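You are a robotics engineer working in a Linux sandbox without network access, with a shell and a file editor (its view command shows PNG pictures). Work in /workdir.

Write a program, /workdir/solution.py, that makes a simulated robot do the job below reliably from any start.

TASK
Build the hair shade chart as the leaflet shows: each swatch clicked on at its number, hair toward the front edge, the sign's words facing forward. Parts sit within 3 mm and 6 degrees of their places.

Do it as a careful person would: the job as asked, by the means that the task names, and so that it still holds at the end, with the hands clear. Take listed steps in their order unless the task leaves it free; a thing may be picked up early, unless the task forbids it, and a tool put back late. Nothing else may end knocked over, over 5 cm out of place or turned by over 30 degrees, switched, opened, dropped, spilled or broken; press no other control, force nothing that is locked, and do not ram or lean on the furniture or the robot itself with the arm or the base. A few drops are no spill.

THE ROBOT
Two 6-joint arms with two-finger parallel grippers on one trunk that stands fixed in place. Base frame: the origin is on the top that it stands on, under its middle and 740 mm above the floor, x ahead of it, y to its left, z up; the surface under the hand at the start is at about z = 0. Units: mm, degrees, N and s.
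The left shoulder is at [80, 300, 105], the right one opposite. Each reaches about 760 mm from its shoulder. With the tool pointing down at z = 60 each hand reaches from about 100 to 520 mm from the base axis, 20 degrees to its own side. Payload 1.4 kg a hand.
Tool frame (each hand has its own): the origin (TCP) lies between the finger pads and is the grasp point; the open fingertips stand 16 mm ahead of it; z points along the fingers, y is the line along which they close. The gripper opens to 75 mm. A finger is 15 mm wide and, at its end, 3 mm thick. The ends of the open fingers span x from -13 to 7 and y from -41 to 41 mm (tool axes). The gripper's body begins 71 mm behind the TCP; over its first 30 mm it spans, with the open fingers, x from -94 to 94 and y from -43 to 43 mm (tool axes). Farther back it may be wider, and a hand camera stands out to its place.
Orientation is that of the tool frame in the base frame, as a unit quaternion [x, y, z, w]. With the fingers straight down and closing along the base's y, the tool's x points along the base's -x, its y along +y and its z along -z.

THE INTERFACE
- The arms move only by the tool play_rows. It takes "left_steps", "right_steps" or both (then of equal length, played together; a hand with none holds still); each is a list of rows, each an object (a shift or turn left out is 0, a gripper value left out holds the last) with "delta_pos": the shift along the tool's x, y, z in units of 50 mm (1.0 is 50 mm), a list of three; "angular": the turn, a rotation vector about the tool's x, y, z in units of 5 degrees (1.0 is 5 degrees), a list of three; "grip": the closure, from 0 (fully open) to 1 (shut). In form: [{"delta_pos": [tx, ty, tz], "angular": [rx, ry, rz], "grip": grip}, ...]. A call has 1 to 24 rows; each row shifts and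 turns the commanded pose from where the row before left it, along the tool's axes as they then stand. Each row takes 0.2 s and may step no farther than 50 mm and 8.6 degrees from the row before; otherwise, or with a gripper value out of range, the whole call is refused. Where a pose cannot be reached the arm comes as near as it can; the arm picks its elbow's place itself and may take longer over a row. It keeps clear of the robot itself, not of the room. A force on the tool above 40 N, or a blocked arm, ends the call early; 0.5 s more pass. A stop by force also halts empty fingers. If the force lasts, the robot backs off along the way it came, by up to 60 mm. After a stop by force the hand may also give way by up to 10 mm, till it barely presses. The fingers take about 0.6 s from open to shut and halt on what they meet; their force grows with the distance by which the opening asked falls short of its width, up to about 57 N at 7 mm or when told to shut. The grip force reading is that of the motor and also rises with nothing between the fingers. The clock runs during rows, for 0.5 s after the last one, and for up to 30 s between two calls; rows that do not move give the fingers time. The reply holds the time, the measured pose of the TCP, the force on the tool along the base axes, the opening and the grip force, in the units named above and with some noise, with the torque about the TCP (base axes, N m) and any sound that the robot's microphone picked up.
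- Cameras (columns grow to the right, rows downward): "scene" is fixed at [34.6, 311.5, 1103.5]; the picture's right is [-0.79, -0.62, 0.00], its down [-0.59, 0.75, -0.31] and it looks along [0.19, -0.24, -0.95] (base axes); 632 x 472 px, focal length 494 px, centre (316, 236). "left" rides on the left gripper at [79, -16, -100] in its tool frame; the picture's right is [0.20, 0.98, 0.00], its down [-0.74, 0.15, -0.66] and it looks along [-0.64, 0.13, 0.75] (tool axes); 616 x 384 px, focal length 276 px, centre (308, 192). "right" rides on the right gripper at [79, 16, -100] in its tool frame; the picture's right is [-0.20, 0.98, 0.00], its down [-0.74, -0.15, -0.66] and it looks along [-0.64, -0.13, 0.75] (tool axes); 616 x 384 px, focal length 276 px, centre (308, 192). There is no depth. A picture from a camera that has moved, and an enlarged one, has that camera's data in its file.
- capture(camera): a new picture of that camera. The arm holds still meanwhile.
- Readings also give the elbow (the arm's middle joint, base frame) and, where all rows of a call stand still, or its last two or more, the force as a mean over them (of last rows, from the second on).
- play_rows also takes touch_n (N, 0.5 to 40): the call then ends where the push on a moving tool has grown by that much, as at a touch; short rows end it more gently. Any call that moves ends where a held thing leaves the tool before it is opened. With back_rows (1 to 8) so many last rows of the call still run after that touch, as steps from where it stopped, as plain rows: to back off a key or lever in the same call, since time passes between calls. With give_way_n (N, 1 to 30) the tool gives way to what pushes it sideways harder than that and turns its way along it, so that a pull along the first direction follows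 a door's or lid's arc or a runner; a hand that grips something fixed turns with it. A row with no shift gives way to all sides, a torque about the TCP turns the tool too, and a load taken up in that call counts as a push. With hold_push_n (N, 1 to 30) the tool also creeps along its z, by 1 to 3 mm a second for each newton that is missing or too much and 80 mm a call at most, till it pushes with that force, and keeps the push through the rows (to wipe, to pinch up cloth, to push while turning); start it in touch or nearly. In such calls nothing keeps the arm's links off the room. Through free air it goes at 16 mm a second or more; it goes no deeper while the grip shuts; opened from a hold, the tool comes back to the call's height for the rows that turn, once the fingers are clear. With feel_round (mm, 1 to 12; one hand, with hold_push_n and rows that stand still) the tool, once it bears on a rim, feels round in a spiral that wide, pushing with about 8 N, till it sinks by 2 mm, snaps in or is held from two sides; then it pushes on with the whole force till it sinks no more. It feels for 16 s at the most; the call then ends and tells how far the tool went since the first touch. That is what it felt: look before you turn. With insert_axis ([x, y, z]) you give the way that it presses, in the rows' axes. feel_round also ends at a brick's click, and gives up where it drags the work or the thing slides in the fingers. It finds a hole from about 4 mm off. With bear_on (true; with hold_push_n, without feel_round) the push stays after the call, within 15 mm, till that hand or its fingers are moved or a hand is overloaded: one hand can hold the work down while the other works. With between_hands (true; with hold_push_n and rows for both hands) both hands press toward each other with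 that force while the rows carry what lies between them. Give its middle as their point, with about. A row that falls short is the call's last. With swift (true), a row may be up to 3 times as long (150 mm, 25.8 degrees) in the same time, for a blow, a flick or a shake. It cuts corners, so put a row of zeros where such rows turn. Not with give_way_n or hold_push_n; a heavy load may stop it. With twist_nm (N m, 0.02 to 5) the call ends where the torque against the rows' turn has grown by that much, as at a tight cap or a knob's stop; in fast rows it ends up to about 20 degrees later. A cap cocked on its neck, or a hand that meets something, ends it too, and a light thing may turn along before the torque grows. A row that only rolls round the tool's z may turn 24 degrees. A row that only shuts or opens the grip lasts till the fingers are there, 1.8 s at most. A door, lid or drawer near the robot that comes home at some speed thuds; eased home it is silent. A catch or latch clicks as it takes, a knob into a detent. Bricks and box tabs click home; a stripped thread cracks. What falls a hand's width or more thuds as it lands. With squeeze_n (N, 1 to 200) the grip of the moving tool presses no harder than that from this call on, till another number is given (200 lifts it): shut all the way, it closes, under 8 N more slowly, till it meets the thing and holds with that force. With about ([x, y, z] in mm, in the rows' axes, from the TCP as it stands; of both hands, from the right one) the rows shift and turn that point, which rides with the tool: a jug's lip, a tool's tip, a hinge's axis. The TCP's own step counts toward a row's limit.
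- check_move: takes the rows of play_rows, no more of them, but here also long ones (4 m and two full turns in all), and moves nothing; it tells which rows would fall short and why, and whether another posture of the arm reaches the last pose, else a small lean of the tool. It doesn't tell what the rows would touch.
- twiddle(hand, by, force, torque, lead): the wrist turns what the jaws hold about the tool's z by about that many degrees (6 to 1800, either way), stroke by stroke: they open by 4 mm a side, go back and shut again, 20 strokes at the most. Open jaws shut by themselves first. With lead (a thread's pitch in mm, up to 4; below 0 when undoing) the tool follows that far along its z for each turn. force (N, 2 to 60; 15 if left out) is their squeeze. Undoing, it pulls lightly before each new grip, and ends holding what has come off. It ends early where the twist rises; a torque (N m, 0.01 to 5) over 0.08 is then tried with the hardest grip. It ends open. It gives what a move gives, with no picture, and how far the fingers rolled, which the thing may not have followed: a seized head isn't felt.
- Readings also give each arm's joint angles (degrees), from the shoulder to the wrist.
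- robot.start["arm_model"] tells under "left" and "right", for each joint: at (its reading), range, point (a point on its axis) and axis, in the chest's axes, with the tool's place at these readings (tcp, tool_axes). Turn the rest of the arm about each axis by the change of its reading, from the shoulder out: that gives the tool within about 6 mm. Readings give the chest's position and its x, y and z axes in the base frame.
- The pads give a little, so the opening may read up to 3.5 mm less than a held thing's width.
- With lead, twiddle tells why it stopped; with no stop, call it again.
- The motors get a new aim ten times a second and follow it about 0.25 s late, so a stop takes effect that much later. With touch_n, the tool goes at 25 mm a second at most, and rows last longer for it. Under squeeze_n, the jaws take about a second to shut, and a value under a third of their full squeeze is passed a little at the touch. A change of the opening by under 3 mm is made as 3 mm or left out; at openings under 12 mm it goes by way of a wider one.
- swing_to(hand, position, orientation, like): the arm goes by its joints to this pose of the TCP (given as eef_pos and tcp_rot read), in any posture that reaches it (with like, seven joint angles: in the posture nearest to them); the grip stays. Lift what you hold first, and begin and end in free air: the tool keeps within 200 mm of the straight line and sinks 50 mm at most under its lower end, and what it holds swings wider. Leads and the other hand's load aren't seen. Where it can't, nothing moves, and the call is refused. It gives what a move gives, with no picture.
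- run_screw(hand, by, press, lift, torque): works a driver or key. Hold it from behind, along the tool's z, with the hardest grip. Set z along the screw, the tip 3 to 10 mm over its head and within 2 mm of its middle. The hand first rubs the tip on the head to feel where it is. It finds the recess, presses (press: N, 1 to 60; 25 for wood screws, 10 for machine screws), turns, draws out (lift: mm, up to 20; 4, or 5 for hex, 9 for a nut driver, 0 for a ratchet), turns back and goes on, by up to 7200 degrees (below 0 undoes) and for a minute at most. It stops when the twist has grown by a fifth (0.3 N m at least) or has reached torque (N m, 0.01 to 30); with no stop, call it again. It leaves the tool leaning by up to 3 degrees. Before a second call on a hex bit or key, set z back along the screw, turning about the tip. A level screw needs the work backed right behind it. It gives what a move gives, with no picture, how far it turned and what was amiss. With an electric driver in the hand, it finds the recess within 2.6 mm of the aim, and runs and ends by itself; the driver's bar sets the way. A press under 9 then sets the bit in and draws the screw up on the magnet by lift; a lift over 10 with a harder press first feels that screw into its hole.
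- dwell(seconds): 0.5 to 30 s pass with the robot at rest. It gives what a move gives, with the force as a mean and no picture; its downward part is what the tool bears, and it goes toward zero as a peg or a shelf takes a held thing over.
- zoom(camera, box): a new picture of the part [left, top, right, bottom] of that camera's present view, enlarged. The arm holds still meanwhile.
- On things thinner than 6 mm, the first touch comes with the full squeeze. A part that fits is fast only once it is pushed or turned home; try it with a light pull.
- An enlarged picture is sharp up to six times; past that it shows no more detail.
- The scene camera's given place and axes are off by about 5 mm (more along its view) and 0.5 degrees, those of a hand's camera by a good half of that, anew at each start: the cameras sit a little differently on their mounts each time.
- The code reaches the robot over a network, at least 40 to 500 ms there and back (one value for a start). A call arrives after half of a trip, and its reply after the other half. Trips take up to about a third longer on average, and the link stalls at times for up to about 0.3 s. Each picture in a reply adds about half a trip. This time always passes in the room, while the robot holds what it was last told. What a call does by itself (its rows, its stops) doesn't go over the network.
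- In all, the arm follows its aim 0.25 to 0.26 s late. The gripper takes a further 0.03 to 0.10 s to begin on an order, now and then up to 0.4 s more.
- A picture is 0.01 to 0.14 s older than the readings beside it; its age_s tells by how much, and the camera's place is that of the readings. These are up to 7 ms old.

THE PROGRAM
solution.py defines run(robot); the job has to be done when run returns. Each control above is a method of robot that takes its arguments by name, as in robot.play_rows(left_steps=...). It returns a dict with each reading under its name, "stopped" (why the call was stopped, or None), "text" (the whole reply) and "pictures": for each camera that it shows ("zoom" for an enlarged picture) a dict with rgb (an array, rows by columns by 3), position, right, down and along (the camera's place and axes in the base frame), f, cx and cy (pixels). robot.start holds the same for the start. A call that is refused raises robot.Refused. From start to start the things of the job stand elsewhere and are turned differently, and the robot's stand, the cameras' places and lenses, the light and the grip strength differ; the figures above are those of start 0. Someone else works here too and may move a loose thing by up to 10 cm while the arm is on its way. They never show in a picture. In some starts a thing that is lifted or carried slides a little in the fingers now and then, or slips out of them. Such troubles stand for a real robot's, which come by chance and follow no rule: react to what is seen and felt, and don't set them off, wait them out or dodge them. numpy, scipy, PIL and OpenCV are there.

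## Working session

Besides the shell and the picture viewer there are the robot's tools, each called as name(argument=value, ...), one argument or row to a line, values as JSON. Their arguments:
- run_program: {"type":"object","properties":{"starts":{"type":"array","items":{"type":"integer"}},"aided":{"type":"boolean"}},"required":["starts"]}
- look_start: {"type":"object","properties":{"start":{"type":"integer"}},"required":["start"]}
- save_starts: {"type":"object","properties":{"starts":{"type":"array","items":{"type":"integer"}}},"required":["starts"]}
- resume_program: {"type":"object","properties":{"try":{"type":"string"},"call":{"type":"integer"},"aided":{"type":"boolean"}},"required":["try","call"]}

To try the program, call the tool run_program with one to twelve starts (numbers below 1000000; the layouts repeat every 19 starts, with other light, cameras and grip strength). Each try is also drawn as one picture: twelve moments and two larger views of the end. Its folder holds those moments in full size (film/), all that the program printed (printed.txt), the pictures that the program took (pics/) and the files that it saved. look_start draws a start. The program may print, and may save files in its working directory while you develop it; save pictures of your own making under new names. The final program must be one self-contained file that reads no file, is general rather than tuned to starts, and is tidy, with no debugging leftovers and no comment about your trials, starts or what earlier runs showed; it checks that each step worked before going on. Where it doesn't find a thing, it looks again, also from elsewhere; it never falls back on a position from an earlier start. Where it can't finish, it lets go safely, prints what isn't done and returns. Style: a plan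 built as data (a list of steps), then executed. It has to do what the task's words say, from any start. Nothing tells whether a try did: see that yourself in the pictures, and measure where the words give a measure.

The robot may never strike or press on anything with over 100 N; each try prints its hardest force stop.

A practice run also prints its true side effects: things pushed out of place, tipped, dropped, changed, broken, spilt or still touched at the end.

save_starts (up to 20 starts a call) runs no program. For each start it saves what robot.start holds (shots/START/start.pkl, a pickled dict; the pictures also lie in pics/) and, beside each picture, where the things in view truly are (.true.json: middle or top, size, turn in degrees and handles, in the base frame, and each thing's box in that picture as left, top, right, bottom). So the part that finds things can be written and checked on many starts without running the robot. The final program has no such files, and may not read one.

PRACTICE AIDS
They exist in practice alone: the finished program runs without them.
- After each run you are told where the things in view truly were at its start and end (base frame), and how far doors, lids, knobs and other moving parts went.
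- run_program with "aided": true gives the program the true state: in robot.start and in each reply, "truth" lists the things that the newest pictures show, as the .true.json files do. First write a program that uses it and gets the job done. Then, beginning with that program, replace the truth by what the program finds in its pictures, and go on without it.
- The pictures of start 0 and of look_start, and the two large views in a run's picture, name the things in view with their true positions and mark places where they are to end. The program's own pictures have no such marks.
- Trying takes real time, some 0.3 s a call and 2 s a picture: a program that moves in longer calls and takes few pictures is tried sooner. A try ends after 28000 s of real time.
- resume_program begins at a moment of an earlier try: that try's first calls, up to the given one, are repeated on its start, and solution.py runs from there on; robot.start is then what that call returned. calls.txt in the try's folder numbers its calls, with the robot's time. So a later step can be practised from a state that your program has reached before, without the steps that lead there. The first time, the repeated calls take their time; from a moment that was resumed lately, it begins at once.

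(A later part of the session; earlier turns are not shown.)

```bash
cd /workdir && cat src/f_arm.py
```

```text
# ---------------------------------------------------------------- the arms

PINCH = np.array([-1, 0, 11])
# A finger's sections from its tip on: z, x from, x to, thickness.
FINGER = np.array([(16, -3, 5, 3), (13, -9, 7.4, 3), (6, -14, 7.4, 3.4), (-4.5, -21, 7, 4), (-11, -26, 7.5, 6.3), (-18, -30, 8, 8.5),
                   (-25, -35, 8.5, 11), (-32, -40, 9, 13), (-42, -47, 10, 16), (-53, -54, 13, 21), (-65, -62, 16, 26)])
BODY = np.vstack([grid(np.linspace(-94, 94, 10), np.linspace(-45, 45, 6), [-71]), grid([-94, -50, 0], [-58, 58], [-71, -100]),
                  grid([60, 85, 108], [-40, -20, 0, 20, 40], [-78, -120]), grid([-85, -5], [-40, 0, 40], [-170, -260])])
REST = np.array([-35, 0, 95, 65, 90, 0.0])
HIDEOUTS = [np.r_[turn, bends] for turn in (-135, -112, -90, -68) for bends in ((35, 45, 80, 90, 0.0), REST[1:])]
STIFFNESS = np.radians([80, 80, 80, 10, 10, 10]) * 1000
SLACK, LAG = np.array([0.3, 0.35, 0.35, 0.5, 0.5, 0.5]), np.array([0.12, 0.33, 0.33, 0.28, 0.25, 0.2])


def finger_points(width):
    return np.vstack([grid(np.linspace(x0, x1, 4), [s * width / 2, s * (width / 2 + thick)], [z])
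                      for s in (-1, 1) for z, x0, x1, thick in FINGER])


def finger_shape(width):
    outline = ([(10.3, 17.1, -45), (7, 4, -4.5), (7.4, 3, 12)], [(5.1, 0, 16), (-2.9, 0, 16)], [(-8.9, 0, 13), (-40, 0, -32)])
    return Shape([], soft=[(0, 1, 0, 1, -301, -300)], step=1.5,
                 lines=[([(x, s * (width / 2 + y), z) for x, y, z in line], (1, 0, 0)) for s in (-1, 1) for line in outline])


class Chain:
    """Kinematics of an arm with six joints: turn, three bends, a sideways bend and roll."""

    def __init__(self, model, chest):
        q, self.limits, P = (np.delete(np.array(model[key], float), 2, 0) for key in ("at", "range", "point"))
        P += chest
        self.side, self.foot = np.sign(model["axis"][0][2]), np.r_[P[0, :2], 0]
        r, _, z = ((P - self.foot) @ Rz(self.side * q[0])).T
        plane = z + 1j * r
        self.shoulder, self.upper, self.fore = plane[1], abs(plane[2] - plane[1]), abs(plane[3] - plane[2])
        self.kink = np.degrees(np.angle(plane[3] - plane[2])) - q[1] - q[2]
        self.wrist = ((plane[4] - plane[3]) / np.exp(1j * np.radians(q[1:4].sum()))).real
        self.tip = np.zeros(3)
        self.tip = app(inv(self.fk(q)), np.add(model["tcp"], chest))

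    def joints(self, q):
        """Shoulder, elbow and the two wrist points."""
        slope = np.radians(np.cumsum(q[..., 1:4], -1) + (0, self.kink, 0))
        links = np.exp(1j * slope) * (self.upper, self.fore, self.wrist)
        plane = self.shoulder + np.cumsum(np.concatenate([0 * links[..., :1], links], -1), -1)
        turn = np.radians(self.side * q[..., :1])
        return self.foot + np.stack([plane.imag * np.cos(turn), plane.imag * np.sin(turn), plane.real], -1)

    def fk(self, q):
        arm = np.stack([self.side * q[..., 0], q[..., 1:4].sum(-1), self.side * (q[..., 4] - 90)], -1)
        roll = Rotation.from_rotvec(self.side * q[..., 5:] * UP, degrees=True)
        T = np.tile(np.eye(4), q.shape[:-1] + (1, 1))
        T[..., :3, :3] = (Rotation.from_euler("ZYX", arm, degrees=True) * roll).as_matrix()
        T[..., :3, 3] = self.joints(q)[..., 3, :] + T[..., :3, :3] @ self.tip
        return T

    def ik(self, T):
        """Joint angles for poses. Out of reach, the elbow comes out straight."""
        R = T[..., :3, :3]
        x, y, z = np.moveaxis(T[..., :3, 3] - R @ self.tip - self.foot, -1, 0)
        turn = np.arctan2(y, x)
        c, s = np.cos(turn)[..., None], np.sin(turn)[..., None]
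        out, across = c * R[..., 0, :] + s * R[..., 1, :], c * R[..., 1, :] - s * R[..., 0, :]
        pitch = np.arctan2(out[..., 2], R[..., 2, 2]) % (2 * np.pi)
        span = z + 1j * np.hypot(x, y) - self.wrist * np.exp(1j * pitch) - self.shoulder
        bend = np.arccos(np.clip((abs(span) ** 2 - self.upper ** 2 - self.fore ** 2) / (2 * self.upper * self.fore), -1, 1))
        lift, elbow = np.angle(span / (self.upper + self.fore * np.exp(1j * bend))), bend - np.radians(self.kink)
        return np.degrees(np.stack([self.side * turn, lift, elbow, pitch - lift - elbow,
                                    np.pi / 2 - self.side * np.arcsin(np.clip(across[..., 2], -1, 1)),
                                    self.side * np.arctan2(across[..., 0], across[..., 1])], -1))

    def room(self, q):
        """Degrees left to the nearest joint limit; a nearly straight elbow counts as one."""
        return np.minimum(np.minimum(q - self.limits[:, 0], self.limits[:, 1] - q).min(-1), (q[..., 2] + self.kink - 10) / 3)

    def jacobian(self, q):
        """The tool's twist, in its own axes, for a degree of each joint."""
        return np.array([to_twist(T) for T in inv(self.fk(q)) @ self.fk(q + 0.01 * np.eye(6))]).T / 0.01


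class Correction:
    """Where the tool truly is for given joint readings, learnt from pictures by a Kalman filter.

    The state holds the stand's offset, each joint's offset and sag, and a smooth remainder at the tool.
    """

    WAVES = 40

    def __init__(self, chain):
        rng = np.random.default_rng(0)
        self.chain, self.phases = chain, rng.uniform(0, 2 * np.pi, self.WAVES)
        self.waves = rng.normal(size=(self.WAVES, 6)) / (25, 30, 50, 40, 40, 70)
        sigma = np.r_[10, 10, 2, 0.3, 0.3, 0.6, np.tile([1.8, 0.4, 0.4, 0.4, 0.4], 6), 1, 1, 1, 0.3, 0.3, 0.3,
                      np.tile([1.5, 1.5, 1, 0.3, 0.3, 0.3], self.WAVES) * np.sqrt(2 / self.WAVES)]
        self.x, self.P = np.zeros(len(sigma)), np.diag(sigma ** 2)

    def terms(self, q):
        loads = np.r_[1, np.sin(np.radians(np.r_[np.cumsum(q[1:4]), q[4] - 90]))]
        return loads, np.r_[1, np.cos(self.waves @ q + self.phases)]

    def errors(self, q):
        loads, waves = self.terms(q)
        return from_twist(self.x[:6]), self.x[6:36].reshape(6, 5) @ loads, from_twist(waves @ self.x[36:].reshape(-1, 6))

    def tool(self, q):
        stand, offsets, rest = self.errors(q)
        return stand @ self.chain.fk(q + offsets) @ rest

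    def readings(self, T, near):
        """The joint readings that go with true poses, taking the errors as they are near some readings."""
        stand, offsets, rest = self.errors(near)
        return self.chain.ik(inv(stand) @ T @ inv(rest)) - offsets

    def slopes(self, q):
        T, (loads, waves) = self.tool(q), self.terms(q)
        stand = np.array([to_twist(inv(T) @ from_twist(d) @ T) for d in 0.01 * np.eye(6)]).T / 0.01
        return np.c_[stand, np.kron(self.chain.jacobian(q + self.errors(q)[1]), loads), np.kron(waves, np.eye(6))]

    def doubt(self, q):
        H = self.slopes(q)
        return H @ self.P @ H.T

    def learn(self, q, T, cov):
        before, noise = self.x, 4 * cov + np.diag([0.4, 0.4, 0.4, 0.12, 0.12, 0.12]) ** 2
        for _ in range(2):
            H = self.slopes(q)
            gain = self.P @ H.T @ inv(H @ self.P @ H.T + noise)
            self.x = before + gain @ (to_twist(inv(self.tool(q)) @ T) + H @ (self.x - before))
        self.P = self.P - gain @ H @ self.P


class Setback(Exception):
    """A move did not do what it should."""


class Link:
    """The robot, with its latest readings and how often it was stopped. Clicks are put down to the part being worked on."""

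    def __init__(self, robot):
        self.robot, self.state, self.stops, self.work = robot, robot.start, 0, None

    def call(self, name, **arguments):
        try:
            reply = getattr(self.robot, name)(**arguments)
        except self.robot.Refused as refusal:
            raise Setback(f"{name} was refused: {refusal}") from refusal
        called(name, arguments, reply)  #D
        if "left_eef_pos" in reply:
            self.state = reply
        snapped, popped = (str(reply.get("heard")).rfind(sound) for sound in ("snap", "pop"))
        if self.work and snapped != popped:
            self.work.clicked = snapped > popped
        if reply.get("stopped") or "out of reach" in reply["text"]:
            self.stops += 1
            raise Setback(reply.get("stopped") or "the arm fell short")
        return reply

    def view(self, camera, zoom=1):
        """A camera's view, put together from enlarged pictures wherever it shows the table."""
        whole = self.call("capture", camera=camera)["pictures"][camera]
        view = View(whole)
        if zoom == 1:
            return view
        tile, uv = view.size / zoom, np.clip(view.project(grid(*np.linspace(*TABLE, 20).T, [0, 80])), 1, view.size - 1)
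        cells = np.unique((uv - uv.min(0)) // (tile - 3), axis=0)
        boxes = [np.r_[start, start + tile].tolist() for start in np.minimum(uv.min(0) + cells * (tile - 3), view.size - tile)]
        return View(stitch(whole, [self.call("zoom", camera=camera, box=box)["pictures"]["zoom"] for box in boxes], zoom))


class Arm:
    """One arm. Joint angles are always as read; poses of the tool are always true ones."""

    def __init__(self, link, hand):
        self.link, self.hand = link, hand
        self.chain = Chain(link.state["arm_model"][hand], link.state["chest position"])
        self.correction, self.fix = Correction(self.chain), np.eye(4)
        self.aim, self.droop, self.anchored = self.q, np.zeros(6), None
        self.held = self.hold = self.first_hold = self.taken_at = None
        view = View(link.state["pictures"][hand])
        view.T = inv(self.read_pose) @ view.T
        fingers = fit([view], [(finger_shape(self.width), np.eye(4))], shift(*view.T[:3, 3]), (2.5, 2.5, 2.5, 0.15, 0.15, 0.15))
        self.mount = inv(fingers.move) @ view.T if fingers.score > 0.5 else view.T

    def reading(self, name):
        return np.array(self.link.state[f"{self.hand}_{name}"], float)

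    @property
    def read_pose(self):
        return pose(Rotation.from_quat(self.reading("tcp_rot")).as_matrix(), self.reading("eef_pos"))

    @property
    def q(self):
        return self.chain.ik(self.read_pose)

    @property
    def width(self):
        return float(self.reading("gripper_width"))

    @property
    def tool(self):
        return self.correction.tool(self.q) @ self.fix

    def angles(self, T):
        q = self.q
        for _ in range(3):
            q = self.correction.readings(T @ inv(self.fix), q)
        return q

    def misses(self, points, T):
        """How far some points of the held part are from where they would be at a pose."""
        return app(self.tool @ self.hold, points) - app(T, points)

    def push(self, force, at):
        """How far the joints' aims must lead for a force at a point."""
        T = self.tool
        wrench = np.r_[force @ T[:3, :3], np.degrees(1) ** -1 * np.cross(at - T[:3, 3], force) @ T[:3, :3]]
        return np.degrees(self.chain.jacobian(self.q).T @ wrench) / STIFFNESS

    def anchor(self):
        """Rows are steps from the commanded pose, which a stop shifts and which slowly drifts. This sets it to a known one again."""
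        adrift = gap(self.chain.fk(self.aim), self.read_pose)[0] > 15 or np.abs(self.droop).max() > 1.3
        if adrift or self.anchored != self.link.stops:
            q = self.q
            self.link.call("swing_to", hand=self.hand, position=list(self.reading("eef_pos")),
                           orientation=list(self.reading("tcp_rot")), like=list(self.reading("joint angles")))
            self.aim, self.droop, self.anchored = q, np.zeros(6), self.link.stops

    def play(self, path, width=None):
        """Plays one row for each set of joint angles."""
        limits = self.chain.limits + (0.5, -0.5)
        limits[2, 0] = 5 - self.chain.kink
        aims = [self.aim]
        for q in np.clip(np.array(path) + self.droop, *limits.T):
            distance, angle = gap(self.chain.fk(aims[-1]), self.chain.fk(q))
            aims += list(np.linspace(aims[-1], q, int(max(distance / 48, angle / 8.3)) + 2)[1:])
        poses = self.chain.fk(np.array(aims))
        rows = [{"delta_pos": list(x[:3] / 50), "angular": list(x[3:] / 5)} for x in map(to_twist, inv(poses[:-1]) @ poses[1:])]
        if width is not None:
            rows[0]["grip"] = float(np.clip(1 - width / 75, 0, 1))
        for first in range(0, len(rows), 24):
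            self.link.call("play_rows", **{self.hand + "_steps": rows[first:first + 24]})
        self.aim = aims[-1]

    def paced(self, corners, speed):
        """Rows through some sets of joint angles, at a share of the top speed, with a soft start and end."""
        corners = [self.aim - self.droop] + list(corners)
        fine = np.vstack([np.linspace(a, b, 20) for a, b in zip(corners, corners[1:])])
        poses = self.chain.fk(fine)
        steps = inv(poses[:-1]) @ poses[1:]
        turns = np.degrees(Rotation.from_matrix(steps[:, :3, :3]).magnitude())
        effort = np.r_[0, np.cumsum(np.maximum(norm(steps[:, :3, 3]) / 47, turns / 8.1) + 1e-6)] / speed
        count = np.arange(int(effort[-1] + 2.7))
        marks = np.cumsum(np.minimum(1, 0.37 * (1 + np.minimum(count, count[::-1]))))
        return np.array([np.interp(marks / marks[-1] * effort[-1], effort, joint) for joint in fine.T]).T

    def shaken(self, q):
        """Rows that sway round some joint angles less and less, which leaves no joint stuck by friction."""
        return q + np.outer([1, -0.8, 0.62, -0.48, 0.36, -0.26, 0.17, -0.09, 0], 1.7 * SLACK * (1, 1, -1, 1, 1, 1))

    def straight(self, poses, speed):
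        """Rows along straight lines through some poses, each joint's aim leading by what its friction takes."""
        poses = [self.correction.tool(self.aim - self.droop) @ self.fix, *poses]
        path = self.paced([self.angles(between(A, B, s)) for A, B in zip(poses, poses[1:]) for s in (1 / 3, 2 / 3, 1)], speed)
        trends = itertools.accumulate(np.diff([self.q, *path], axis=0), lambda trend, step: np.clip(trend + step / 0.4, -1, 1),
                                      initial=np.zeros(6))
        return path + LAG * np.array(list(trends))[1:]

    def glide(self, T, speed=0.25, width=None):
        self.play(self.straight([T], speed), width)

    def settle(self, *poses, width=None):
        """Brings the tool to a pose nearby, by way of others, as closely as its friction allows."""
        q = self.angles(poses[-1])
        if self.chain.room(q) < 0:
            raise Setback("it is out of reach")
        path = self.straight(poses, 0.22)[:-1] if gap(self.tool, poses[-1])[0] > 5 else []
        self.play([*path, *self.shaken(q)], width)
        note("   settle", to_twist(inv(poses[-1]) @ self.tool), q - self.q, self.droop)  #D
        distance, miss = gap(self.tool, poses[-1])[0], q - self.q
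        if distance > 9:
            self.anchored = None
            raise Setback("the hand is held up")
        if distance < 4.5 or self.tool[2, 3] < poses[-1][2, 3] - distance / 2:
            self.droop = self.droop + 0.8 * miss - 0.45 * np.clip(miss, -0.25, 0.25)
        self.anchor()

    def grip(self, width):
        self.play([self.aim - self.droop] * 2, width)

    def mask(self, view, q):
        """Masks the arm, at some joint angles, in another camera's view."""
        joints = np.vstack([self.chain.foot, self.chain.joints(q)])
        for a, b in zip(joints, joints[1:]):
            view.cover(np.vstack([end + grid(*[[-38, 38]] * 3) @ Rz(self.chain.side * q[0]).T for end in (a, b)]))
        for piece in BODY, *np.split(finger_points(self.width), 2):
            view.cover(app(self.correction.tool(q), piece))

    def view(self, zoom=1):
        """A picture of the hand's camera with the gripper masked."""
        view, T = self.link.view(self.hand, zoom), self.tool
        view.T = T @ self.mount
        for finger in np.split(finger_points(self.width), 2):
            view.cover(app(T, finger[finger[:, 2] > -5]), 3 * zoom)
            view.cover(app(T, finger[finger[:, 2] < -4]), 4 * zoom)
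        view.cover(app(T, grid([-94, 5], [-60, 60], [-66, -80])), 5 * zoom)
        return view
```

```bash
cd /workdir && cat src/h_eyes.py
```

```text
# ---------------------------------------------------------------- looking


def around(point, radius):
    return np.clip(point[:2] + radius * np.array([[-1], [1]]), *TABLE)


class Eyes:
    """Keeps the world up to date from the scene camera and the hands' cameras."""

    def __init__(self, link, arms, world):
        self.link, self.arms, self.world = link, arms, world
        self.levelling, self.scene = None, None

    def scene_view(self):
        """An enlarged picture of the table from the scene camera, with the arms masked."""
        view = self.link.view("scene", zoom=3)
        if self.levelling is not None:
            view.T = self.levelling @ view.T
        for arm in self.arms:
            arm.mask(view, arm.q)
        return view.around(grid(*TABLE.T, [0, 80]))

    def find(self, view, thing, area):
        """Looks for a better sighting of something that stands on the bare table."""
        seen = search(view, thing, area, Relief([]), self.world.shapes(self.world.parts), keep=15)
        note("  find", thing.name, seen.T[:3, 3], round(yaw_of(seen.T)), round(tilt_of(seen.T)), np.array([seen.paint, seen.edges, seen.shown, seen.evidence]))  #D
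        if seen.evidence > thing.evidence:
            thing.seen_at(seen)

    def find_base(self, view, area):
        base = self.world.base
        base.evidence = UNSEEN
        self.find(view, base, area)
        if base.evidence == UNSEEN:
            raise Setback("the base is not to be seen")

    def find_doubtful(self, view, area):
        """Looks for all that is in doubt: the trays first, since the parts lie on them."""
        world = self.world
        for tray, side in zip(world.trays, (330, -330)):
            place = app(world.base.T, (0, side, 0))
            if tray.evidence < 0 and area[0, 1] < place[1] < area[1, 1]:
                self.find(view, tray, around(place, 200))
        self.hunt(view, [part for part in world.parts if part in world.doubtful()], area)

    def hunt(self, view, parts, area):
        """Looks for better sightings of some parts. Each is masked for the rest of the search: the best first, the plain posts last."""
        world, floor, sightings = self.world, self.world.floor(), dict.fromkeys(parts)
        known = [part for part in world.parts if part not in parts and part.evidence >= 0]
        misleading = (Swatch, Post) if all(isinstance(part, Post) for part in parts) else (Swatch, Post, Sign, Leaflet)
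        view = view.without(world.shapes([thing for thing in [world.leaflet, *known] if isinstance(thing, misleading)]))
        while sightings:
            sightings = {part: seen or search(view, part, area, floor, world.shapes(known)) for part, seen in sightings.items()}
            part = max(sightings, key=lambda part: (not isinstance(part, Post), sightings[part].evidence))
            seen = sightings.pop(part)
            note("  hunt", part.name, seen.T[:3, 3], round(yaw_of(seen.T)), round(tilt_of(seen.T)), np.array([seen.paint, seen.edges, seen.marks, seen.evidence]))  #D
            if seen.evidence > part.evidence:
                part.clues = []
                part.seen_at(seen)
            if seen.evidence >= 0 and isinstance(part, misleading):
                view = view.without(world.shapes([part]))
                for other, rival in sightings.items():
                    if not view.shows(view.project(app(rival.T, other.shape.boxes.mean(2)))).all():
                        sightings[other] = None if gap(rival.T, seen.T)[0] < 100 else rival
        world.untangle()

    def review(self, view):
        """Refits the trays and loose parts of which a hand has a good view, and dismisses those that it doesn't show."""
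        world = self.world
        for thing in world.trays + world.loose():
            if thing.T is None or unit(view.T[:3, 3] - thing.T[:3, 3])[2] < 0.7 or view.shows(view.project(thing.core())).mean() < 0.6:
                continue
            standing = [part for part in world.parts if not isinstance(part, Strip) or thing in world.trays]
            seen = Sighting(view, thing, thing.T, (2, 2, 0, 0, 0, 1.5), world.shapes(standing, thing))
            note("  review", thing.name, seen.fit.twist, np.array([seen.paint, seen.edges, seen.marks, seen.shown]), thing.T[:3, 3])  #D
            if seen.score < 1 and seen.shown > 0.35:
                thing.dismiss()
            elif seen.evidence > thing.evidence:
                thing.seen_at(seen)

    def confirm(self, view, thing):
        """Whether the scene camera shows a thing, or shows it as well as before. A loose thing's pose follows if it has crept."""
        seen = Sighting(view, thing, thing.T, (2, 2, 0, 0, 0, 1.5), self.world.shapes(self.world.parts, thing))
        note("  confirm", thing.name, seen.fit.twist, np.array([seen.paint, seen.edges, seen.marks]))  #D
        (T, score), thing.glimpse = thing.glimpse, (thing.T, seen.score)
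        there = seen.score > (thing.proof_seated if thing.seated else thing.proof - 0.15)
        if there and not thing.seated and max(gap(seen.T, thing.T)) > 2.5:
            thing.T = seen.T
        return there or max(gap(T, thing.T)) < 5 and seen.score > score - 0.2

    def check_chart(self, view):
        """Follows the base if it has moved, and takes back the seats of parts that aren't seen in them."""
        world, base = self.world, self.world.base
        found = fit([view], world.shapes(world.chart()), base.T, (3, 3, 0, 0, 0, 1))
        note("  chart", found.twist, round(found.score, 2), found.count)  #D
        if found.score > 0.4:
            base.T = found.move @ base.T
        else:
            self.find_base(view, around(base.T[:3, 3], 130))
        for part in world.chart()[1:]:
            part.T = world.seat(part)
        for part in world.chart()[1:]:
            part.seated = self.confirm(view, part)

    def hideout(self, arm):
        """The joint angles at which an arm hides least of the table from the scene camera."""
        def hidden(q):
            view = View(self.link.robot.start["pictures"]["scene"])
            arm.mask(view, q)
            crowded = norm(arm.chain.fk(q)[:3, 3] - view.T[:3, 3]) < 300
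            return np.round(crowded - view.shows(view.project(grid(*np.linspace((170, -450), (550, 530), 25).T, [0]))).mean(), 2)

        return min(HIDEOUTS, key=hidden)

    def level(self, view):
        """Finds the base, and corrects the scene camera's height and tilt by its known size."""
        base, eye = self.world.base, shift(*view.T[:3, 3])
        self.find_base(view, TABLE)
        error = fit([view], [(base.shape, base.T)], eye, (40, 40, 4, 0.12, 0.12, 2), tries=0).twist * (0, 0, 1, 1, 1, 0)
        note("  level", error)  #D
        self.levelling = eye @ inv(eye @ from_twist(error))
        view.T = self.levelling @ view.T
        self.find_base(view, around(base.T[:3, 3], 130))
        self.find(view, self.world.leaflet, around(app(base.T, (265, 0, 0)), (40, 160)))

    def survey(self):
        """Finds everything from the scene camera."""
        world, view = self.world, self.scene_view()
        (self.level if self.levelling is None else self.check_chart)(view)
        for thing in world.trays + [part for part in world.loose() if not world.in_place(part)]:
            if thing.T is not None and not self.confirm(view, thing):
                thing.evidence = min(thing.evidence, -0.05)
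        self.find_doubtful(view, TABLE)
        self.scene = view.around(grid(*TABLE.T, [0]))
        snap("survey", self.scene, world.shapes())  #D

    def roughly_align(self, view, tool, doubt):
        """The tool's pose at which its camera's picture agrees best with the scene camera's."""
        rng = np.random.default_rng(0)
        uv = rng.uniform(20, view.size - 20, (1500, 2))
        P = view.onto(uv[view.shows(uv)], 10)
        P = P[app(inv(view.T), P)[:, 2] > 0]
        P[:, 2] = self.world.relief().under(P)
        P = P[(P[:, 2] < 30) & ((P[:, :2] > TABLE[0]) & (P[:, :2] < TABLE[1])).all(1) & self.scene.shows(self.scene.project(P))]
        root = np.linalg.cholesky(doubt)

        def misses(x, known, seen):
            uv = view.project(app(tool @ inv(from_twist(root @ x)) @ inv(tool), P))
            seen = view.colours(uv, seen)
            return np.r_[((seen - seen.mean(0)) / seen.std() - (known - known.mean(0)) / known.std()).ravel(), x]

        def slopes(x, *pair):
            return np.array([misses(x + d, *pair) - misses(x - d, *pair) for d in 0.03 * np.eye(6)]).T / 0.06

        seeds = [np.zeros(6), *rng.normal(size=(300, 6))]
        for blur in (8, 4, 2):
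            known, seen = (cv2.GaussianBlur(v.soft, (0, 0), blur * v.f / np.median(norm(P - v.T[:3, 3]))) for v in (self.scene, view))
            pair = self.scene.colours(self.scene.project(P), known), seen
            seeds = sorted(seeds, key=lambda x: np.abs(misses(x, *pair)).sum())[:blur // 2]
            seeds = [least_squares(misses, x, slopes, args=pair, loss="cauchy", f_scale=0.4, max_nfev=15).x for x in seeds]
        note("  rough", root @ seeds[0])  #D
        return tool @ from_twist(root @ seeds[0])

    def look(self, arm, at_chart=False):
        """Takes a picture with a hand's camera, and learns from known things in it where the hand truly is."""
        arm.fix = np.eye(4)
        view, tool, doubt = arm.view(), arm.tool, arm.correction.doubt(arm.q)
        for other in self.arms:
            if other.held and other is not arm:
                other.mask(view, other.q)
        sigma = np.sqrt(np.diag(doubt)) + (0.8, 0.8, 0.8, 0.2, 0.2, 0.2)
        rough = norm(sigma[:3]) > 9 or norm(sigma[3:]) > 2.5
        if rough:
            tool = self.roughly_align(view, tool, doubt)
            view.T, sigma = tool @ arm.mount, np.minimum(sigma, (3, 3, 3, 0.8, 0.8, 0.8))
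        behind = view.without([(arm.held.shape, tool @ arm.hold)] if arm.held else [], 3)
        landmarks = self.world.chart() if at_chart else self.world.things
        others = self.world.shapes([part for part in self.world.parts if part not in landmarks], arm.held)
        for widen in (1, 2.5):
            found = fit([behind], self.world.shapes(landmarks, arm.held), tool, widen * sigma, others, int(600 * widen ** 2), 3)
            note("  look", arm.hand, at_chart, found.twist, "sigma", widen * sigma, round(found.score, 2), found.count)  #D
            view.placed = found.score > (0.45 if rough else 0.3) + 1 / np.sqrt(found.count + 1)
            if view.placed:
                tool = inv(found.move) @ tool
                arm.correction.learn(arm.q, tool, found.cov)
                arm.fix = inv(arm.correction.tool(arm.q)) @ tool
                break
        view.T = arm.tool @ arm.mount
        return view

    def examine(self, view, thing):
        """Refines a loose thing's pose from a hand's view, or finds it nearby. It may prove to be another of its kind."""
        world, floor, believed = self.world, self.world.floor(), thing.T
        record("lying", self, view, thing)  #D
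        outline = app(believed, thing.shape.corners)
        sink, lean = (0.8, 1) if np.ptp(np.r_[floor.under(outline), floor.under(outline, 4)]) < 1 else (2.5, 3)
        sigma, others = np.array([2.5, 2.5, sink, lean, lean, 2.5]), world.shapes([world.base] + world.parts, thing)
        thing.evidence = UNSEEN
        for widen, sharp in ((1, 0.56), (2.2, 0.7)):
            seen = Sighting(view, thing, believed, widen * sigma, others, tries=int(1000 * widen))
            note("  lying", thing.name, seen.fit.twist, np.array([seen.paint, seen.edges, seen.marks]))  #D
            if seen.edges + 0.25 * seen.evidence > sharp:
                kin = [part for part in world.loose() if type(part) is type(thing)]
                likest = max(kin, key=lambda part: sum(seen.looks_like(part)) + 0.15 * (part is thing))
                likest.seen_at(seen)
                likest.evidence = 0
                break
        else:
            thing.dismiss()
        snap("lying", view, world.shapes(without=thing), [(thing.shape, seen.T)])  #D
        if thing.small and (thing.evidence < 0 or gap(believed, seen.T)[0] > 5):
            self.hunt(view, [thing], around(believed[:3, 3], 130))
        if thing.evidence == UNSEEN:
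            thing.lose()
        if thing.evidence < 0:
            raise Setback("it is not where it seemed to be")

    def in_hand(self, view, arm):
        """Refines how the held thing sits between the fingers, where it may have slid."""
        thing, tool = arm.held, arm.tool
        record("held", self, view, thing, arm)  #D
        T, axes = tool @ arm.first_hold, tool @ shift(*PINCH)
        seen = Sighting(view, thing, T, (1.5, 0.5, 1, 0.4, 1, 0.4), axes=axes)
        note("  in hand", thing.name, seen.fit.twist, np.array([seen.paint, seen.edges, seen.marks]))  #D
        if seen.edges < 0.62:
            slid = Sighting(view, thing, T, (5, 0.5, 5, 0.5, 12, 0.5), axes=axes, tries=1500)
            note("  slid?", thing.name, slid.fit.twist, np.array([slid.paint, slid.edges, slid.marks]))  #D
            if slid.score > seen.score + (0.15 if thing.small else 0.09):
                seen, arm.first_hold = slid, inv(tool) @ slid.T
                note("  SLID")  #D
        snap("held", view, self.world.shapes(without=thing), [(thing.shape, seen.T)])  #D
        if seen.edges < 0.35:
            raise Setback("it is not seen between the fingers")
        arm.hold = inv(tool) @ seen.T
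        spy(arm, "held")  #D
```

```bash
cd /workdir && cat src/e_find.py; cat dev/wrap.py; for f in x1 x6 t15; do echo "--- $f"; cat dev/$f.py; done
```

```text
# ---------------------------------------------------------------- finding things

TABLE = np.array([[70, -600], [660, 680]])


class Relief:
    """The height of the table and of some (shape, pose) pairs on it, in cells of a millimetre."""

    ORIGIN, SIZE = np.array([-100, -700]), np.array([900, 1450])

    def __init__(self, parts):
        heights = np.zeros(self.SIZE, np.float32)
        for shape, T in parts:
            for box in shape.boxes:
                corners = app(T, grid(*box))
                cells = corners[:, :2] - self.ORIGIN
                lo = np.clip(cells.min(0), 0, self.SIZE - 1).astype(int)
                hi = np.clip(cells.max(0) + 2, lo + 1, self.SIZE).astype(int)
                mask = np.zeros(hi - lo, np.uint8)
                cv2.fillConvexPoly(mask, cv2.convexHull(np.rint(cells - lo)[:, ::-1].astype(np.int32)), 1)
                x, y = np.ogrid[lo[0]:hi[0], lo[1]:hi[1]]
                top = np.full(mask.shape, corners[:, 2].max())
                for n in (T[:3, :3] * np.sign(T[2, :3])).T[np.abs(T[2, :3]) > 0.3]:
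                    top = np.minimum(top, ((corners @ n).max() - n[:2] @ self.ORIGIN - n[0] * x - n[1] * y) / n[2])
                heights[x, y] = np.maximum(heights[x, y], top * mask)
        self.maps = {0: (10 * heights).astype(np.int16)}

    def under(self, P, margin=0):
        """The greatest height within a margin of each point."""
        if margin not in self.maps:
            self.maps[margin] = cv2.dilate(self.maps[0], cv2.getStructuringElement(cv2.MORPH_ELLIPSE, (2 * margin + 1,) * 2))
        ij = np.clip(P[..., :2] - self.ORIGIN + 0.5, 0, self.SIZE - 1).astype(int)
        return self.maps[margin][ij[..., 0], ij[..., 1]] / 10

    def clearance(self, P, margin):
        return (P[..., 2] - self.under(P, margin)).min(-1)


def rested(thing, T, floor, eye):
    """The poses in which a level thing, seen from an eye, may be at rest on what lies under it: level, or tipped over an edge."""
    centre = app(T, thing.middle)
    P = app(T, grid(*np.linspace(thing.shape.lo + 1e-3, thing.shape.hi - 1e-3, 9).T))
    P = P[P[:, 2] < P[:, 2].min() + 0.1]
    ground = floor.under(centre[:2] + 0.92 * (P[:, :2] - centre[:2]))
    planes = [(z, 0, 0) for z in (ground.max(), *floor.under(centre[:2] + grid([-5, 5], [-5, 5])))]
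    if np.ptp(ground) > 1:
        planes.append(linprog([1, 0, 0], -np.c_[np.ones(len(P)), P[:, :2] - centre[:2]], -ground,
                              bounds=[(None, None)] + [(-0.4, 0.4)] * 2).x)
    foot, ray = np.r_[centre[:2], P[0, 2]], (eye - centre) / (eye - centre)[2]
    return [shift(*(z - foot[2]) * ray) @ turned_about(foot, rotv([dy, -dx, 0])) @ T
            for z, dx, dy in np.unique(np.round(planes, 3), axis=0)]


def is_borne(thing, T, floor):
    """Whether a thing neither sinks into what lies under it, nor hangs in the air, nor would tip over."""
    P = app(T, np.vstack([coat(box, 0, 5)[:, :3] for box in thing.shape.boxes]))
    inward, air = 2 * unit((P.mean(0) - P) * (1, 1, 0)), P[:, 2] - floor.under(P, 1)
    footing = cv2.convexHull(np.float32(P[air < max(air.min(), 0) + 1.5, :2]))
    steady = cv2.pointPolygonTest(footing, app(T, thing.middle)[:2].tolist(), True) > -3
    return steady and floor.clearance(P + inward, 0) > -2 and air.min() < 3


def paint_scores(view, thing, R, p):
    """How well the colours of a picture agree with each of many poses."""
    scale = view.f / norm(p.mean(0) - view.T[:3, 3])
    toward = (unit(view.T[:3, 3] - p)[:, None] @ R)[:, 0]
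    total = 0
    for colour, points in thing.paint:
        uv = view.project(points[:, :3] @ R.transpose(0, 2, 1) + p[:, None])
        like = np.where(view.shows(uv, 0), view.colours(uv, view.likeness(colour, scale)) / 255, 0.25)
        weight = np.maximum(toward @ points[:, 3:].T, 0) * np.maximum(R[:, 2] @ points[:, 3:].T, 0.35)
        total += np.sqrt(((like * weight).sum(1) + 0.004) / (weight.sum(1) + 0.01))
    return (total / len(thing.paint)) ** 2


def edge_scores(view, shape, R, p, slack):
    """How near to edges of the picture a shape's own come in each of many poses. The slack is in millimetres."""
    P, D, N1, N2, _ = np.split(np.random.default_rng(0).permutation(shape.edges)[:70], [3, 6, 9, 12], axis=1)
    uv, ahead = (view.project(Q @ R.transpose(0, 2, 1) + p[:, None]) for Q in (P, P + D))
    toward = (unit(view.T[:3, 3] - p)[:, None] @ R)[:, 0]
    width = 1.5 + slack * view.f / norm(view.T[:3, 3] - p)[:, None]
    near = np.maximum(0, 1 - view.edge_gaps(uv, (ahead - uv)[..., ::-1] * [-1, 1]) / width)
    weight = np.maximum(toward @ N1.T, toward @ N2.T) > 0
    return (np.where(view.shows(uv), near, 0.15) * weight).sum(1) / (weight.sum(1) + 1)


def guesses(view, thing, area, stance, floor, keep):
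    """Level poses within an area at which the picture has a thing's colours and edges, the best first."""
    rng = np.random.default_rng(0)
    lift, centre = -(thing.shape.corners @ stance[2]).min(), thing.shape.boxes[0].mean(1)
    reach = norm(thing.shape.hi - thing.shape.lo) / 2
    stride = 2 + 0.08 * reach

    def poses(X):
        R = Rotation.from_rotvec(np.outer(X[:, 2], UP), degrees=True).as_matrix() @ stance
        return R, np.c_[X[:, :2] - (R @ centre)[:, :2], lift + floor.under(X)]

    def best_apart(X, scores, count):
        kept = []
        for _ in range(count):
            kept.append(X[scores.argmax()])
            dx, dy, turn = (X - kept[-1]).T
            away = np.hypot(dx, dy)
            scores = scores - 0.015 * (away < reach) - 3 * ((away < 1.5 * stride) & (np.cos(np.radians(turn)) > 0.94))
        return np.array(kept)

    def proposals(colour, points, count):
        chance = (view.colours(spots, view.likeness(colour, scale)) / 255) ** 4 * view.shows(spots) + 1e-15
        uv = spots[rng.choice(len(spots), count, p=chance / chance.sum())]
        X = np.c_[view.onto(uv, 15)[:, :2], rng.uniform(-1, 1, count) * thing.swivel]
        R, p = poses(X)
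        point = (R @ points[rng.integers(len(points), size=count), :3, None])[:, :, 0] + p
        X[:, :2] = np.clip(X[:, :2] + (view.onto(uv, point[:, 2:]) - point)[:, :2], *area)
        return X

    spots = view.project(np.c_[rng.uniform(*area, (100000, 2)), np.full(100000, 15)])
    scale = view.f / norm(np.r_[area.mean(0), 0] - view.T[:3, 3])
    X = np.vstack([proposals(colour, points, 8000 // len(thing.paint[:2])) for colour, points in thing.paint[:2]])
    scores = paint_scores(view, thing, *poses(X))
    for spread, parents in ((1, 16), (0.6, 12), (0.4, 6), (0.25, 3), (0.12, 2)):
        X = best_apart(X, scores, parents * keep)
        noise = rng.normal(size=(len(X), 40, 3)) * (stride, stride, np.degrees(stride / reach))
        X = np.vstack([X, (X[:, None] + spread * noise).reshape(-1, 3)])
        R, p = poses(X)
        scores = paint_scores(view, thing, R, p) + edge_scores(view, thing.shape, R, p, 0.6 * spread * stride)
    return [pose(R, p) for R, p in zip(*poses(best_apart(X, scores, keep)))]


class Sighting:
    """A thing's pose as fitted to a view, with the evidence of colours, edges and fine detail."""

    def __init__(self, view, thing, T, sigma, blockers=(), axes=None, tries=300):
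        border = 3 * max(sigma[:3]) * view.f / norm(T[:3, 3] - view.T[:3, 3]) + 15
        self.view = view.around(app(T, thing.shape.corners), border)
        frame = pose(None, app(T, thing.shape.boxes[0].mean(1))) if axes is None else axes
        self.fit = fit([self.view], [(thing.shape, T)], frame, sigma, blockers, tries, 3)
        self.T, self.edges = self.fit.move @ T, self.fit.score
        self.paint, self.marks = self.looks_like(thing)
        self.score = self.paint + self.edges + 0.5 * self.marks
        eye = view.T[:3, 3]
        self.shown = self.fit.count / (1 + len(thing.shape.outline(app(inv(self.T), eye))[0]))
        belied = sum(norm(app(self.T, thing.middle) - point) < 12 and norm(eye - source) < 40 for point, source in thing.mirages)
        self.evidence = self.score - thing.proof - 0.4 * belied - 2 * max(0, 0.25 - self.shown)

    def looks_like(self, thing):
        return (paint_scores(self.view, thing, self.T[None, :3, :3], self.T[None, :3, 3])[0],
                max(thing.marks(self.view, self.T @ twin) for twin in thing.twins()))


def search(view, thing, area, floor, blockers=(), keep=6):
    """The likeliest sighting of a thing within an area."""
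    found, loose = [], 1.5 + 0.012 * norm(thing.shape.hi - thing.shape.lo)

    def consider(T, sigma, tries=300, doubt=0.0):
        seen = Sighting(view, thing, T, sigma, blockers, tries=tries)
        seen.evidence -= doubt + (0.15 if thing.pinches and not is_borne(thing, seen.T, floor) else 0)
        found.append(seen)
        found.sort(key=lambda seen: -seen.evidence)

    for tried, stance in enumerate(thing.stances, 1):
        for guess in guesses(view, thing, area, stance, floor, keep):
            for T in rested(thing, guess, floor, view.T[:3, 3]) if thing.pinches else [guess]:
                consider(T, (loose, loose, 0, 0, 0, 18 / loose), doubt=0.1 * (tried > thing.usual))
            if found[0].evidence > 0.35:
                break
        if tried >= thing.usual and found[0].evidence > 0.25:
            return found[0]
    for T in [seen.T for seen in found[:3]] + [thing.T] if thing.pinches else ():
        if T is not None:
            consider(T, (3, 3, 2, *[24 / loose] * 3), 2000, 0.1)
    return found[0]


# ---- development harness
import os, pickle, time, traceback, glob, io
np.set_printoptions(precision=2, suppress=True, linewidth=200)
_S = dict(n=0, t=0, t0=time.time(), out=None)
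def note(*a):
    if _S['out'] is None: _S['out'] = open('out.txt', 'w')
    _S['out'].write('%d %.0f ' % (_S['n'], _S['t']) + ' '.join(' '.join(str(x).split()) if isinstance(x, np.ndarray) else str(x) for x in a) + '\n'); _S['out'].flush()
def called(name, arguments, reply):
    _S['n'] += 1; _S['t'] = reply.get('t', _S['t'])
    extra = {k: v for k, v in reply.items() if not k.startswith(('left', 'right', 'chest', 'stopped in', 'stops so')) and k not in ('t', 'text', 'pictures') and v}
    if extra and (name not in ('capture', 'zoom') or 'heard' in extra): note('   !!', extra)
    if name in ('capture', 'zoom'):
        os.makedirs('my', exist_ok=True); k = 'zoom' if name == 'zoom' else arguments['camera']; p = reply['pictures'][k]; f = 'my/%04d_%s' % (_S['n'], k)
        cv2.imwrite(f + '.png', np.ascontiguousarray(np.asarray(p['rgb'], np.uint8)[:, :, ::-1]), [cv2.IMWRITE_PNG_COMPRESSION, 1])
        __import__('json').dump({a: np.asarray(b).tolist() for a, b in p.items() if a != 'rgb'}, open(f + '.json', 'w'))
    if _S['n'] == 1: pickle.dump(_S['robot'].start, open('start.pkl', 'wb'))
    with open('log.pkl', 'ab') as f: pickle.dump((_S['n'], name, arguments, {k: v for k, v in reply.items() if k != 'pictures'}), f)
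def snap(tag, v, parts, more=()):
    im = v.rgb.copy()
    for ps, bl, col in ((parts, more, (0, 255, 0)), (more, (), (255, 0, 255))):
        if ps:
            uv = v.project(v.outline(ps, bl)[0])
            for u in uv[v.shows(uv)]: cv2.circle(im, tuple(int(x) for x in np.rint(u * 16)), 8, col, -1, cv2.LINE_AA, 4)
    cv2.imwrite('s%04d_%s.jpg' % (_S['n'], tag), im[:, :, ::-1])
def record(kind, eyes, view, thing, arm=None):
    with open('sights.pkl', 'ab') as f: pickle.dump(dict(kind=kind, n=_S['n'], VT=view.T, covered=cv2.imencode('.png', view.covered)[1], name=thing.name, world={t.name: (t.T, t.seated) for t in eyes.world.things}, tool=arm and arm.tool, first=arm and arm.first_hold), f)
def spy(arm, tag):
    if _S.get('spy'):
        Q = app(inv(arm.mount), PINCH + (0, 0, 6)); c = np.round(Q[:2] / Q[2] * 276 + (308, 192)); arm.link.call('zoom', camera=arm.hand, box=np.r_[c - (102.5, 64), c + (102.5, 64)].tolist())
        with open('spy.pkl', 'ab') as f: pickle.dump(dict(tag=tag, n=_S['n'], name=arm.held.name, hand=arm.hand, mount=arm.mount, tool=arm.tool, hold=arm.hold, first=arm.first_hold, width=arm.width), f)
class _P(pickle.Pickler):
    def persistent_id(s, o):
        if o is _S.get('robot', _S): return 'robot'
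        if isinstance(o, type) and globals().get(o.__name__) is o and o.__name__ != 'Rotation': return o.__name__
class _U(pickle.Unpickler):
    def persistent_load(s, k): return _S.get('robot') if k == 'robot' else globals()[k]
def checkpoint(b, tag):
    note('== CHECKPOINT', tag, 'real %.0f cpu %.0f rss %d' % (time.time() - _S['t0'], time.process_time(), __import__('resource').getrusage(0).ru_maxrss/1024))
    sc = b.eyes.scene
    if sc is not None and not os.path.exists('scene.pkl'):
        c = copy.copy(sc); c.soft = None; c._edge_maps = None; c._likeness = {}; c.rgb = cv2.imencode('.jpg', sc.rgb, [1, 97])[1]; _P(open('scene.pkl', 'wb')).dump(c)
    b.eyes.scene = None
    kept = [t.clues for t in b.world.things]
    for t in b.world.things:
        if t.seated or not isinstance(t, Post): t.clues = []
        for v, _ in t.clues: v._edge_maps = None; v._likeness = {}
    with open('c%04d.pkl' % _S['n'], 'wb') as f: _P(f).dump(b)
    b.eyes.scene = sc
    for t, c in zip(b.world.things, kept): t.clues = c
def restore(d, n):
    b = _U(open('%s/c%04d.pkl' % (d, n), 'rb')).load()
    c = b.eyes.scene = _U(open(d + '/scene.pkl', 'rb')).load(); c.rgb = cv2.imdecode(c.rgb, 1); c.soft = cv2.GaussianBlur(c.rgb.astype(np.float32), (0, 0), 0.7)
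    for old, new in zip(b.world.parts, [p for s in make_plan() for p in s.parts]):
        for k, v in vars(new).items():
            if k in ('entry', 'paint') or not hasattr(old, k): setattr(old, k, v)
    w = b.world
    if not hasattr(w, 'holder'): w.holder = w.fixtures[1:]
    return b
cv2.setNumThreads(1)
--- x1
_run = run
def run(robot):
    _S['robot']=robot
    try: _run(robot)
    except Exception: note(traceback.format_exc()); raise
--- x6
def run(robot):
    _S['robot']=robot
    try:
        plan=make_plan(); b=Builder(robot,[p for s in plan for p in s.parts]); b.plan=plan; w=b.world
        b.get_ready()
        for p in w.parts[-3:-1]: b.fit(p)
        sign=w.parts[-1]; real=b.enter; rng=np.random.default_rng(int(abs(robot.start['left_eef_pos'][0]*100)))
        def enter(arm,entry):
            for k in range(8):
                e=rng.uniform(-1,1,5)*(2,3,2,3,0.6)*(k>0)
                b.aim(arm,entry,w.base.T@entry.start)
                keep=arm.hold; pinch=app(inv(keep),PINCH)
                arm.hold=keep@inv(shift(*e[:3])@turned_about(pinch,Rx(e[3])@Rz(e[4])))
                arm.settle(w.base.T@entry.start@inv(arm.hold)); out=[]
                for way,height in entry.legs:
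                    z=b.lead(arm,entry,w.base.T@way); fake,arm.hold=arm.hold,keep
                    out.append(arm.misses(entry.probes,w.seat(sign))); arm.hold=fake
                    b.link.call('zoom',camera=arm.hand,box=[180,0,420,220])
                    if z>height: break
                arm.hold=keep
                note('TRIAL',k,e,'OK' if z<5 else 'FAIL',*out)
            real(arm,entry)
        Builder.enter=lambda s,a,e: enter(a,e)
        b.fit(sign); b.finish()
    except Exception: note(traceback.format_exc())
    raise SystemError
--- t15
import sys; A=sys.argv; sys.argv=['x']; __name__='x'
exec(open('/workdir/dev/pl.py').read())
rng=np.random.default_rng(int(A[1]))
def pts(a,q,w): return app(a.correction.tool(q),np.vstack([finger_points(w),BODY]))
for s in list(SRC)[int(A[1])%2::2]:
    b=layout(s); w=b.world; t=w.parts[-1]; b.link.state=dict(b.link.state)
    for p in w.parts[:-1]: p.T=w.seat(p); p.seated=True
    T0=t.T
    for face in (90,-90):
        T=pose(Rz(rng.normal()*35)@Ry(face)); c=T0[:3,3]+(rng.uniform(-80,50),rng.uniform(-20,250)*(rng.random()<.4),0); T[:3,3]=c-app(T,t.middle); T[2,3]=8
        F=Relief(w.shapes(w.trays+w.chart()[:-2])+w.holder)
        t.T=rested(t,T,F,c+(0,0,1000))[-1]
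        t0=time.time(); m=passing_move(Handling(w,b.arms,t))
        if m is None: print(s,face,c,'NONE',tilt_of(t.T),Handling(w,b.arms,t).taking.min()); continue
        g,k=m.arm,m.then.arm; t.T=m.target; qg=g.angles(m.target@m.grip); E=m.target@m.then.grip
        k.aim,k.droop=REST,0*REST; C=[REST,*route(k,k.angles(E@shift(z=-STAND_OFF)),w.relief(),35)]
        P=np.vstack([pts(k,q,35) for a,c_ in zip(C,C[1:]) for q in np.linspace(a,c_,40)])
        d1=t.shape.distance(app(inv(t.T),P)).min(); d2=GRIPPER.distance(app(inv(m.target@m.grip),P)).min()
        g.aim,g.droop=g.angles(m.target@m.grip@shift(z=-45)),0*REST; C=[g.aim,*route(g,REST,w.relief(),75)]
        P=np.vstack([pts(g,q,75) for a,c_ in zip(C,C[1:]) for q in np.linspace(a,c_,40)])
        d3=t.shape.distance(app(inv(t.T),P)).min(); d4=GRIPPER.distance(app(inv(E),P)).min()
        out=' '.join(map(str,(m.grip[:3,2],app(m.grip,PINCH)[1],qg.round(),g.chain.room(g.aim).round(),'|',m.then.grip[:3,2],app(m.then.grip,PINCH)[1],k.angles(E).round(),np.array([d1,d2,d3,d4]).round())))
        print(s,face,c[:2].round(),g.hand,round(m.cost,1),' '.join(out.split()),'%.1fs'%(time.time()-t0))
```

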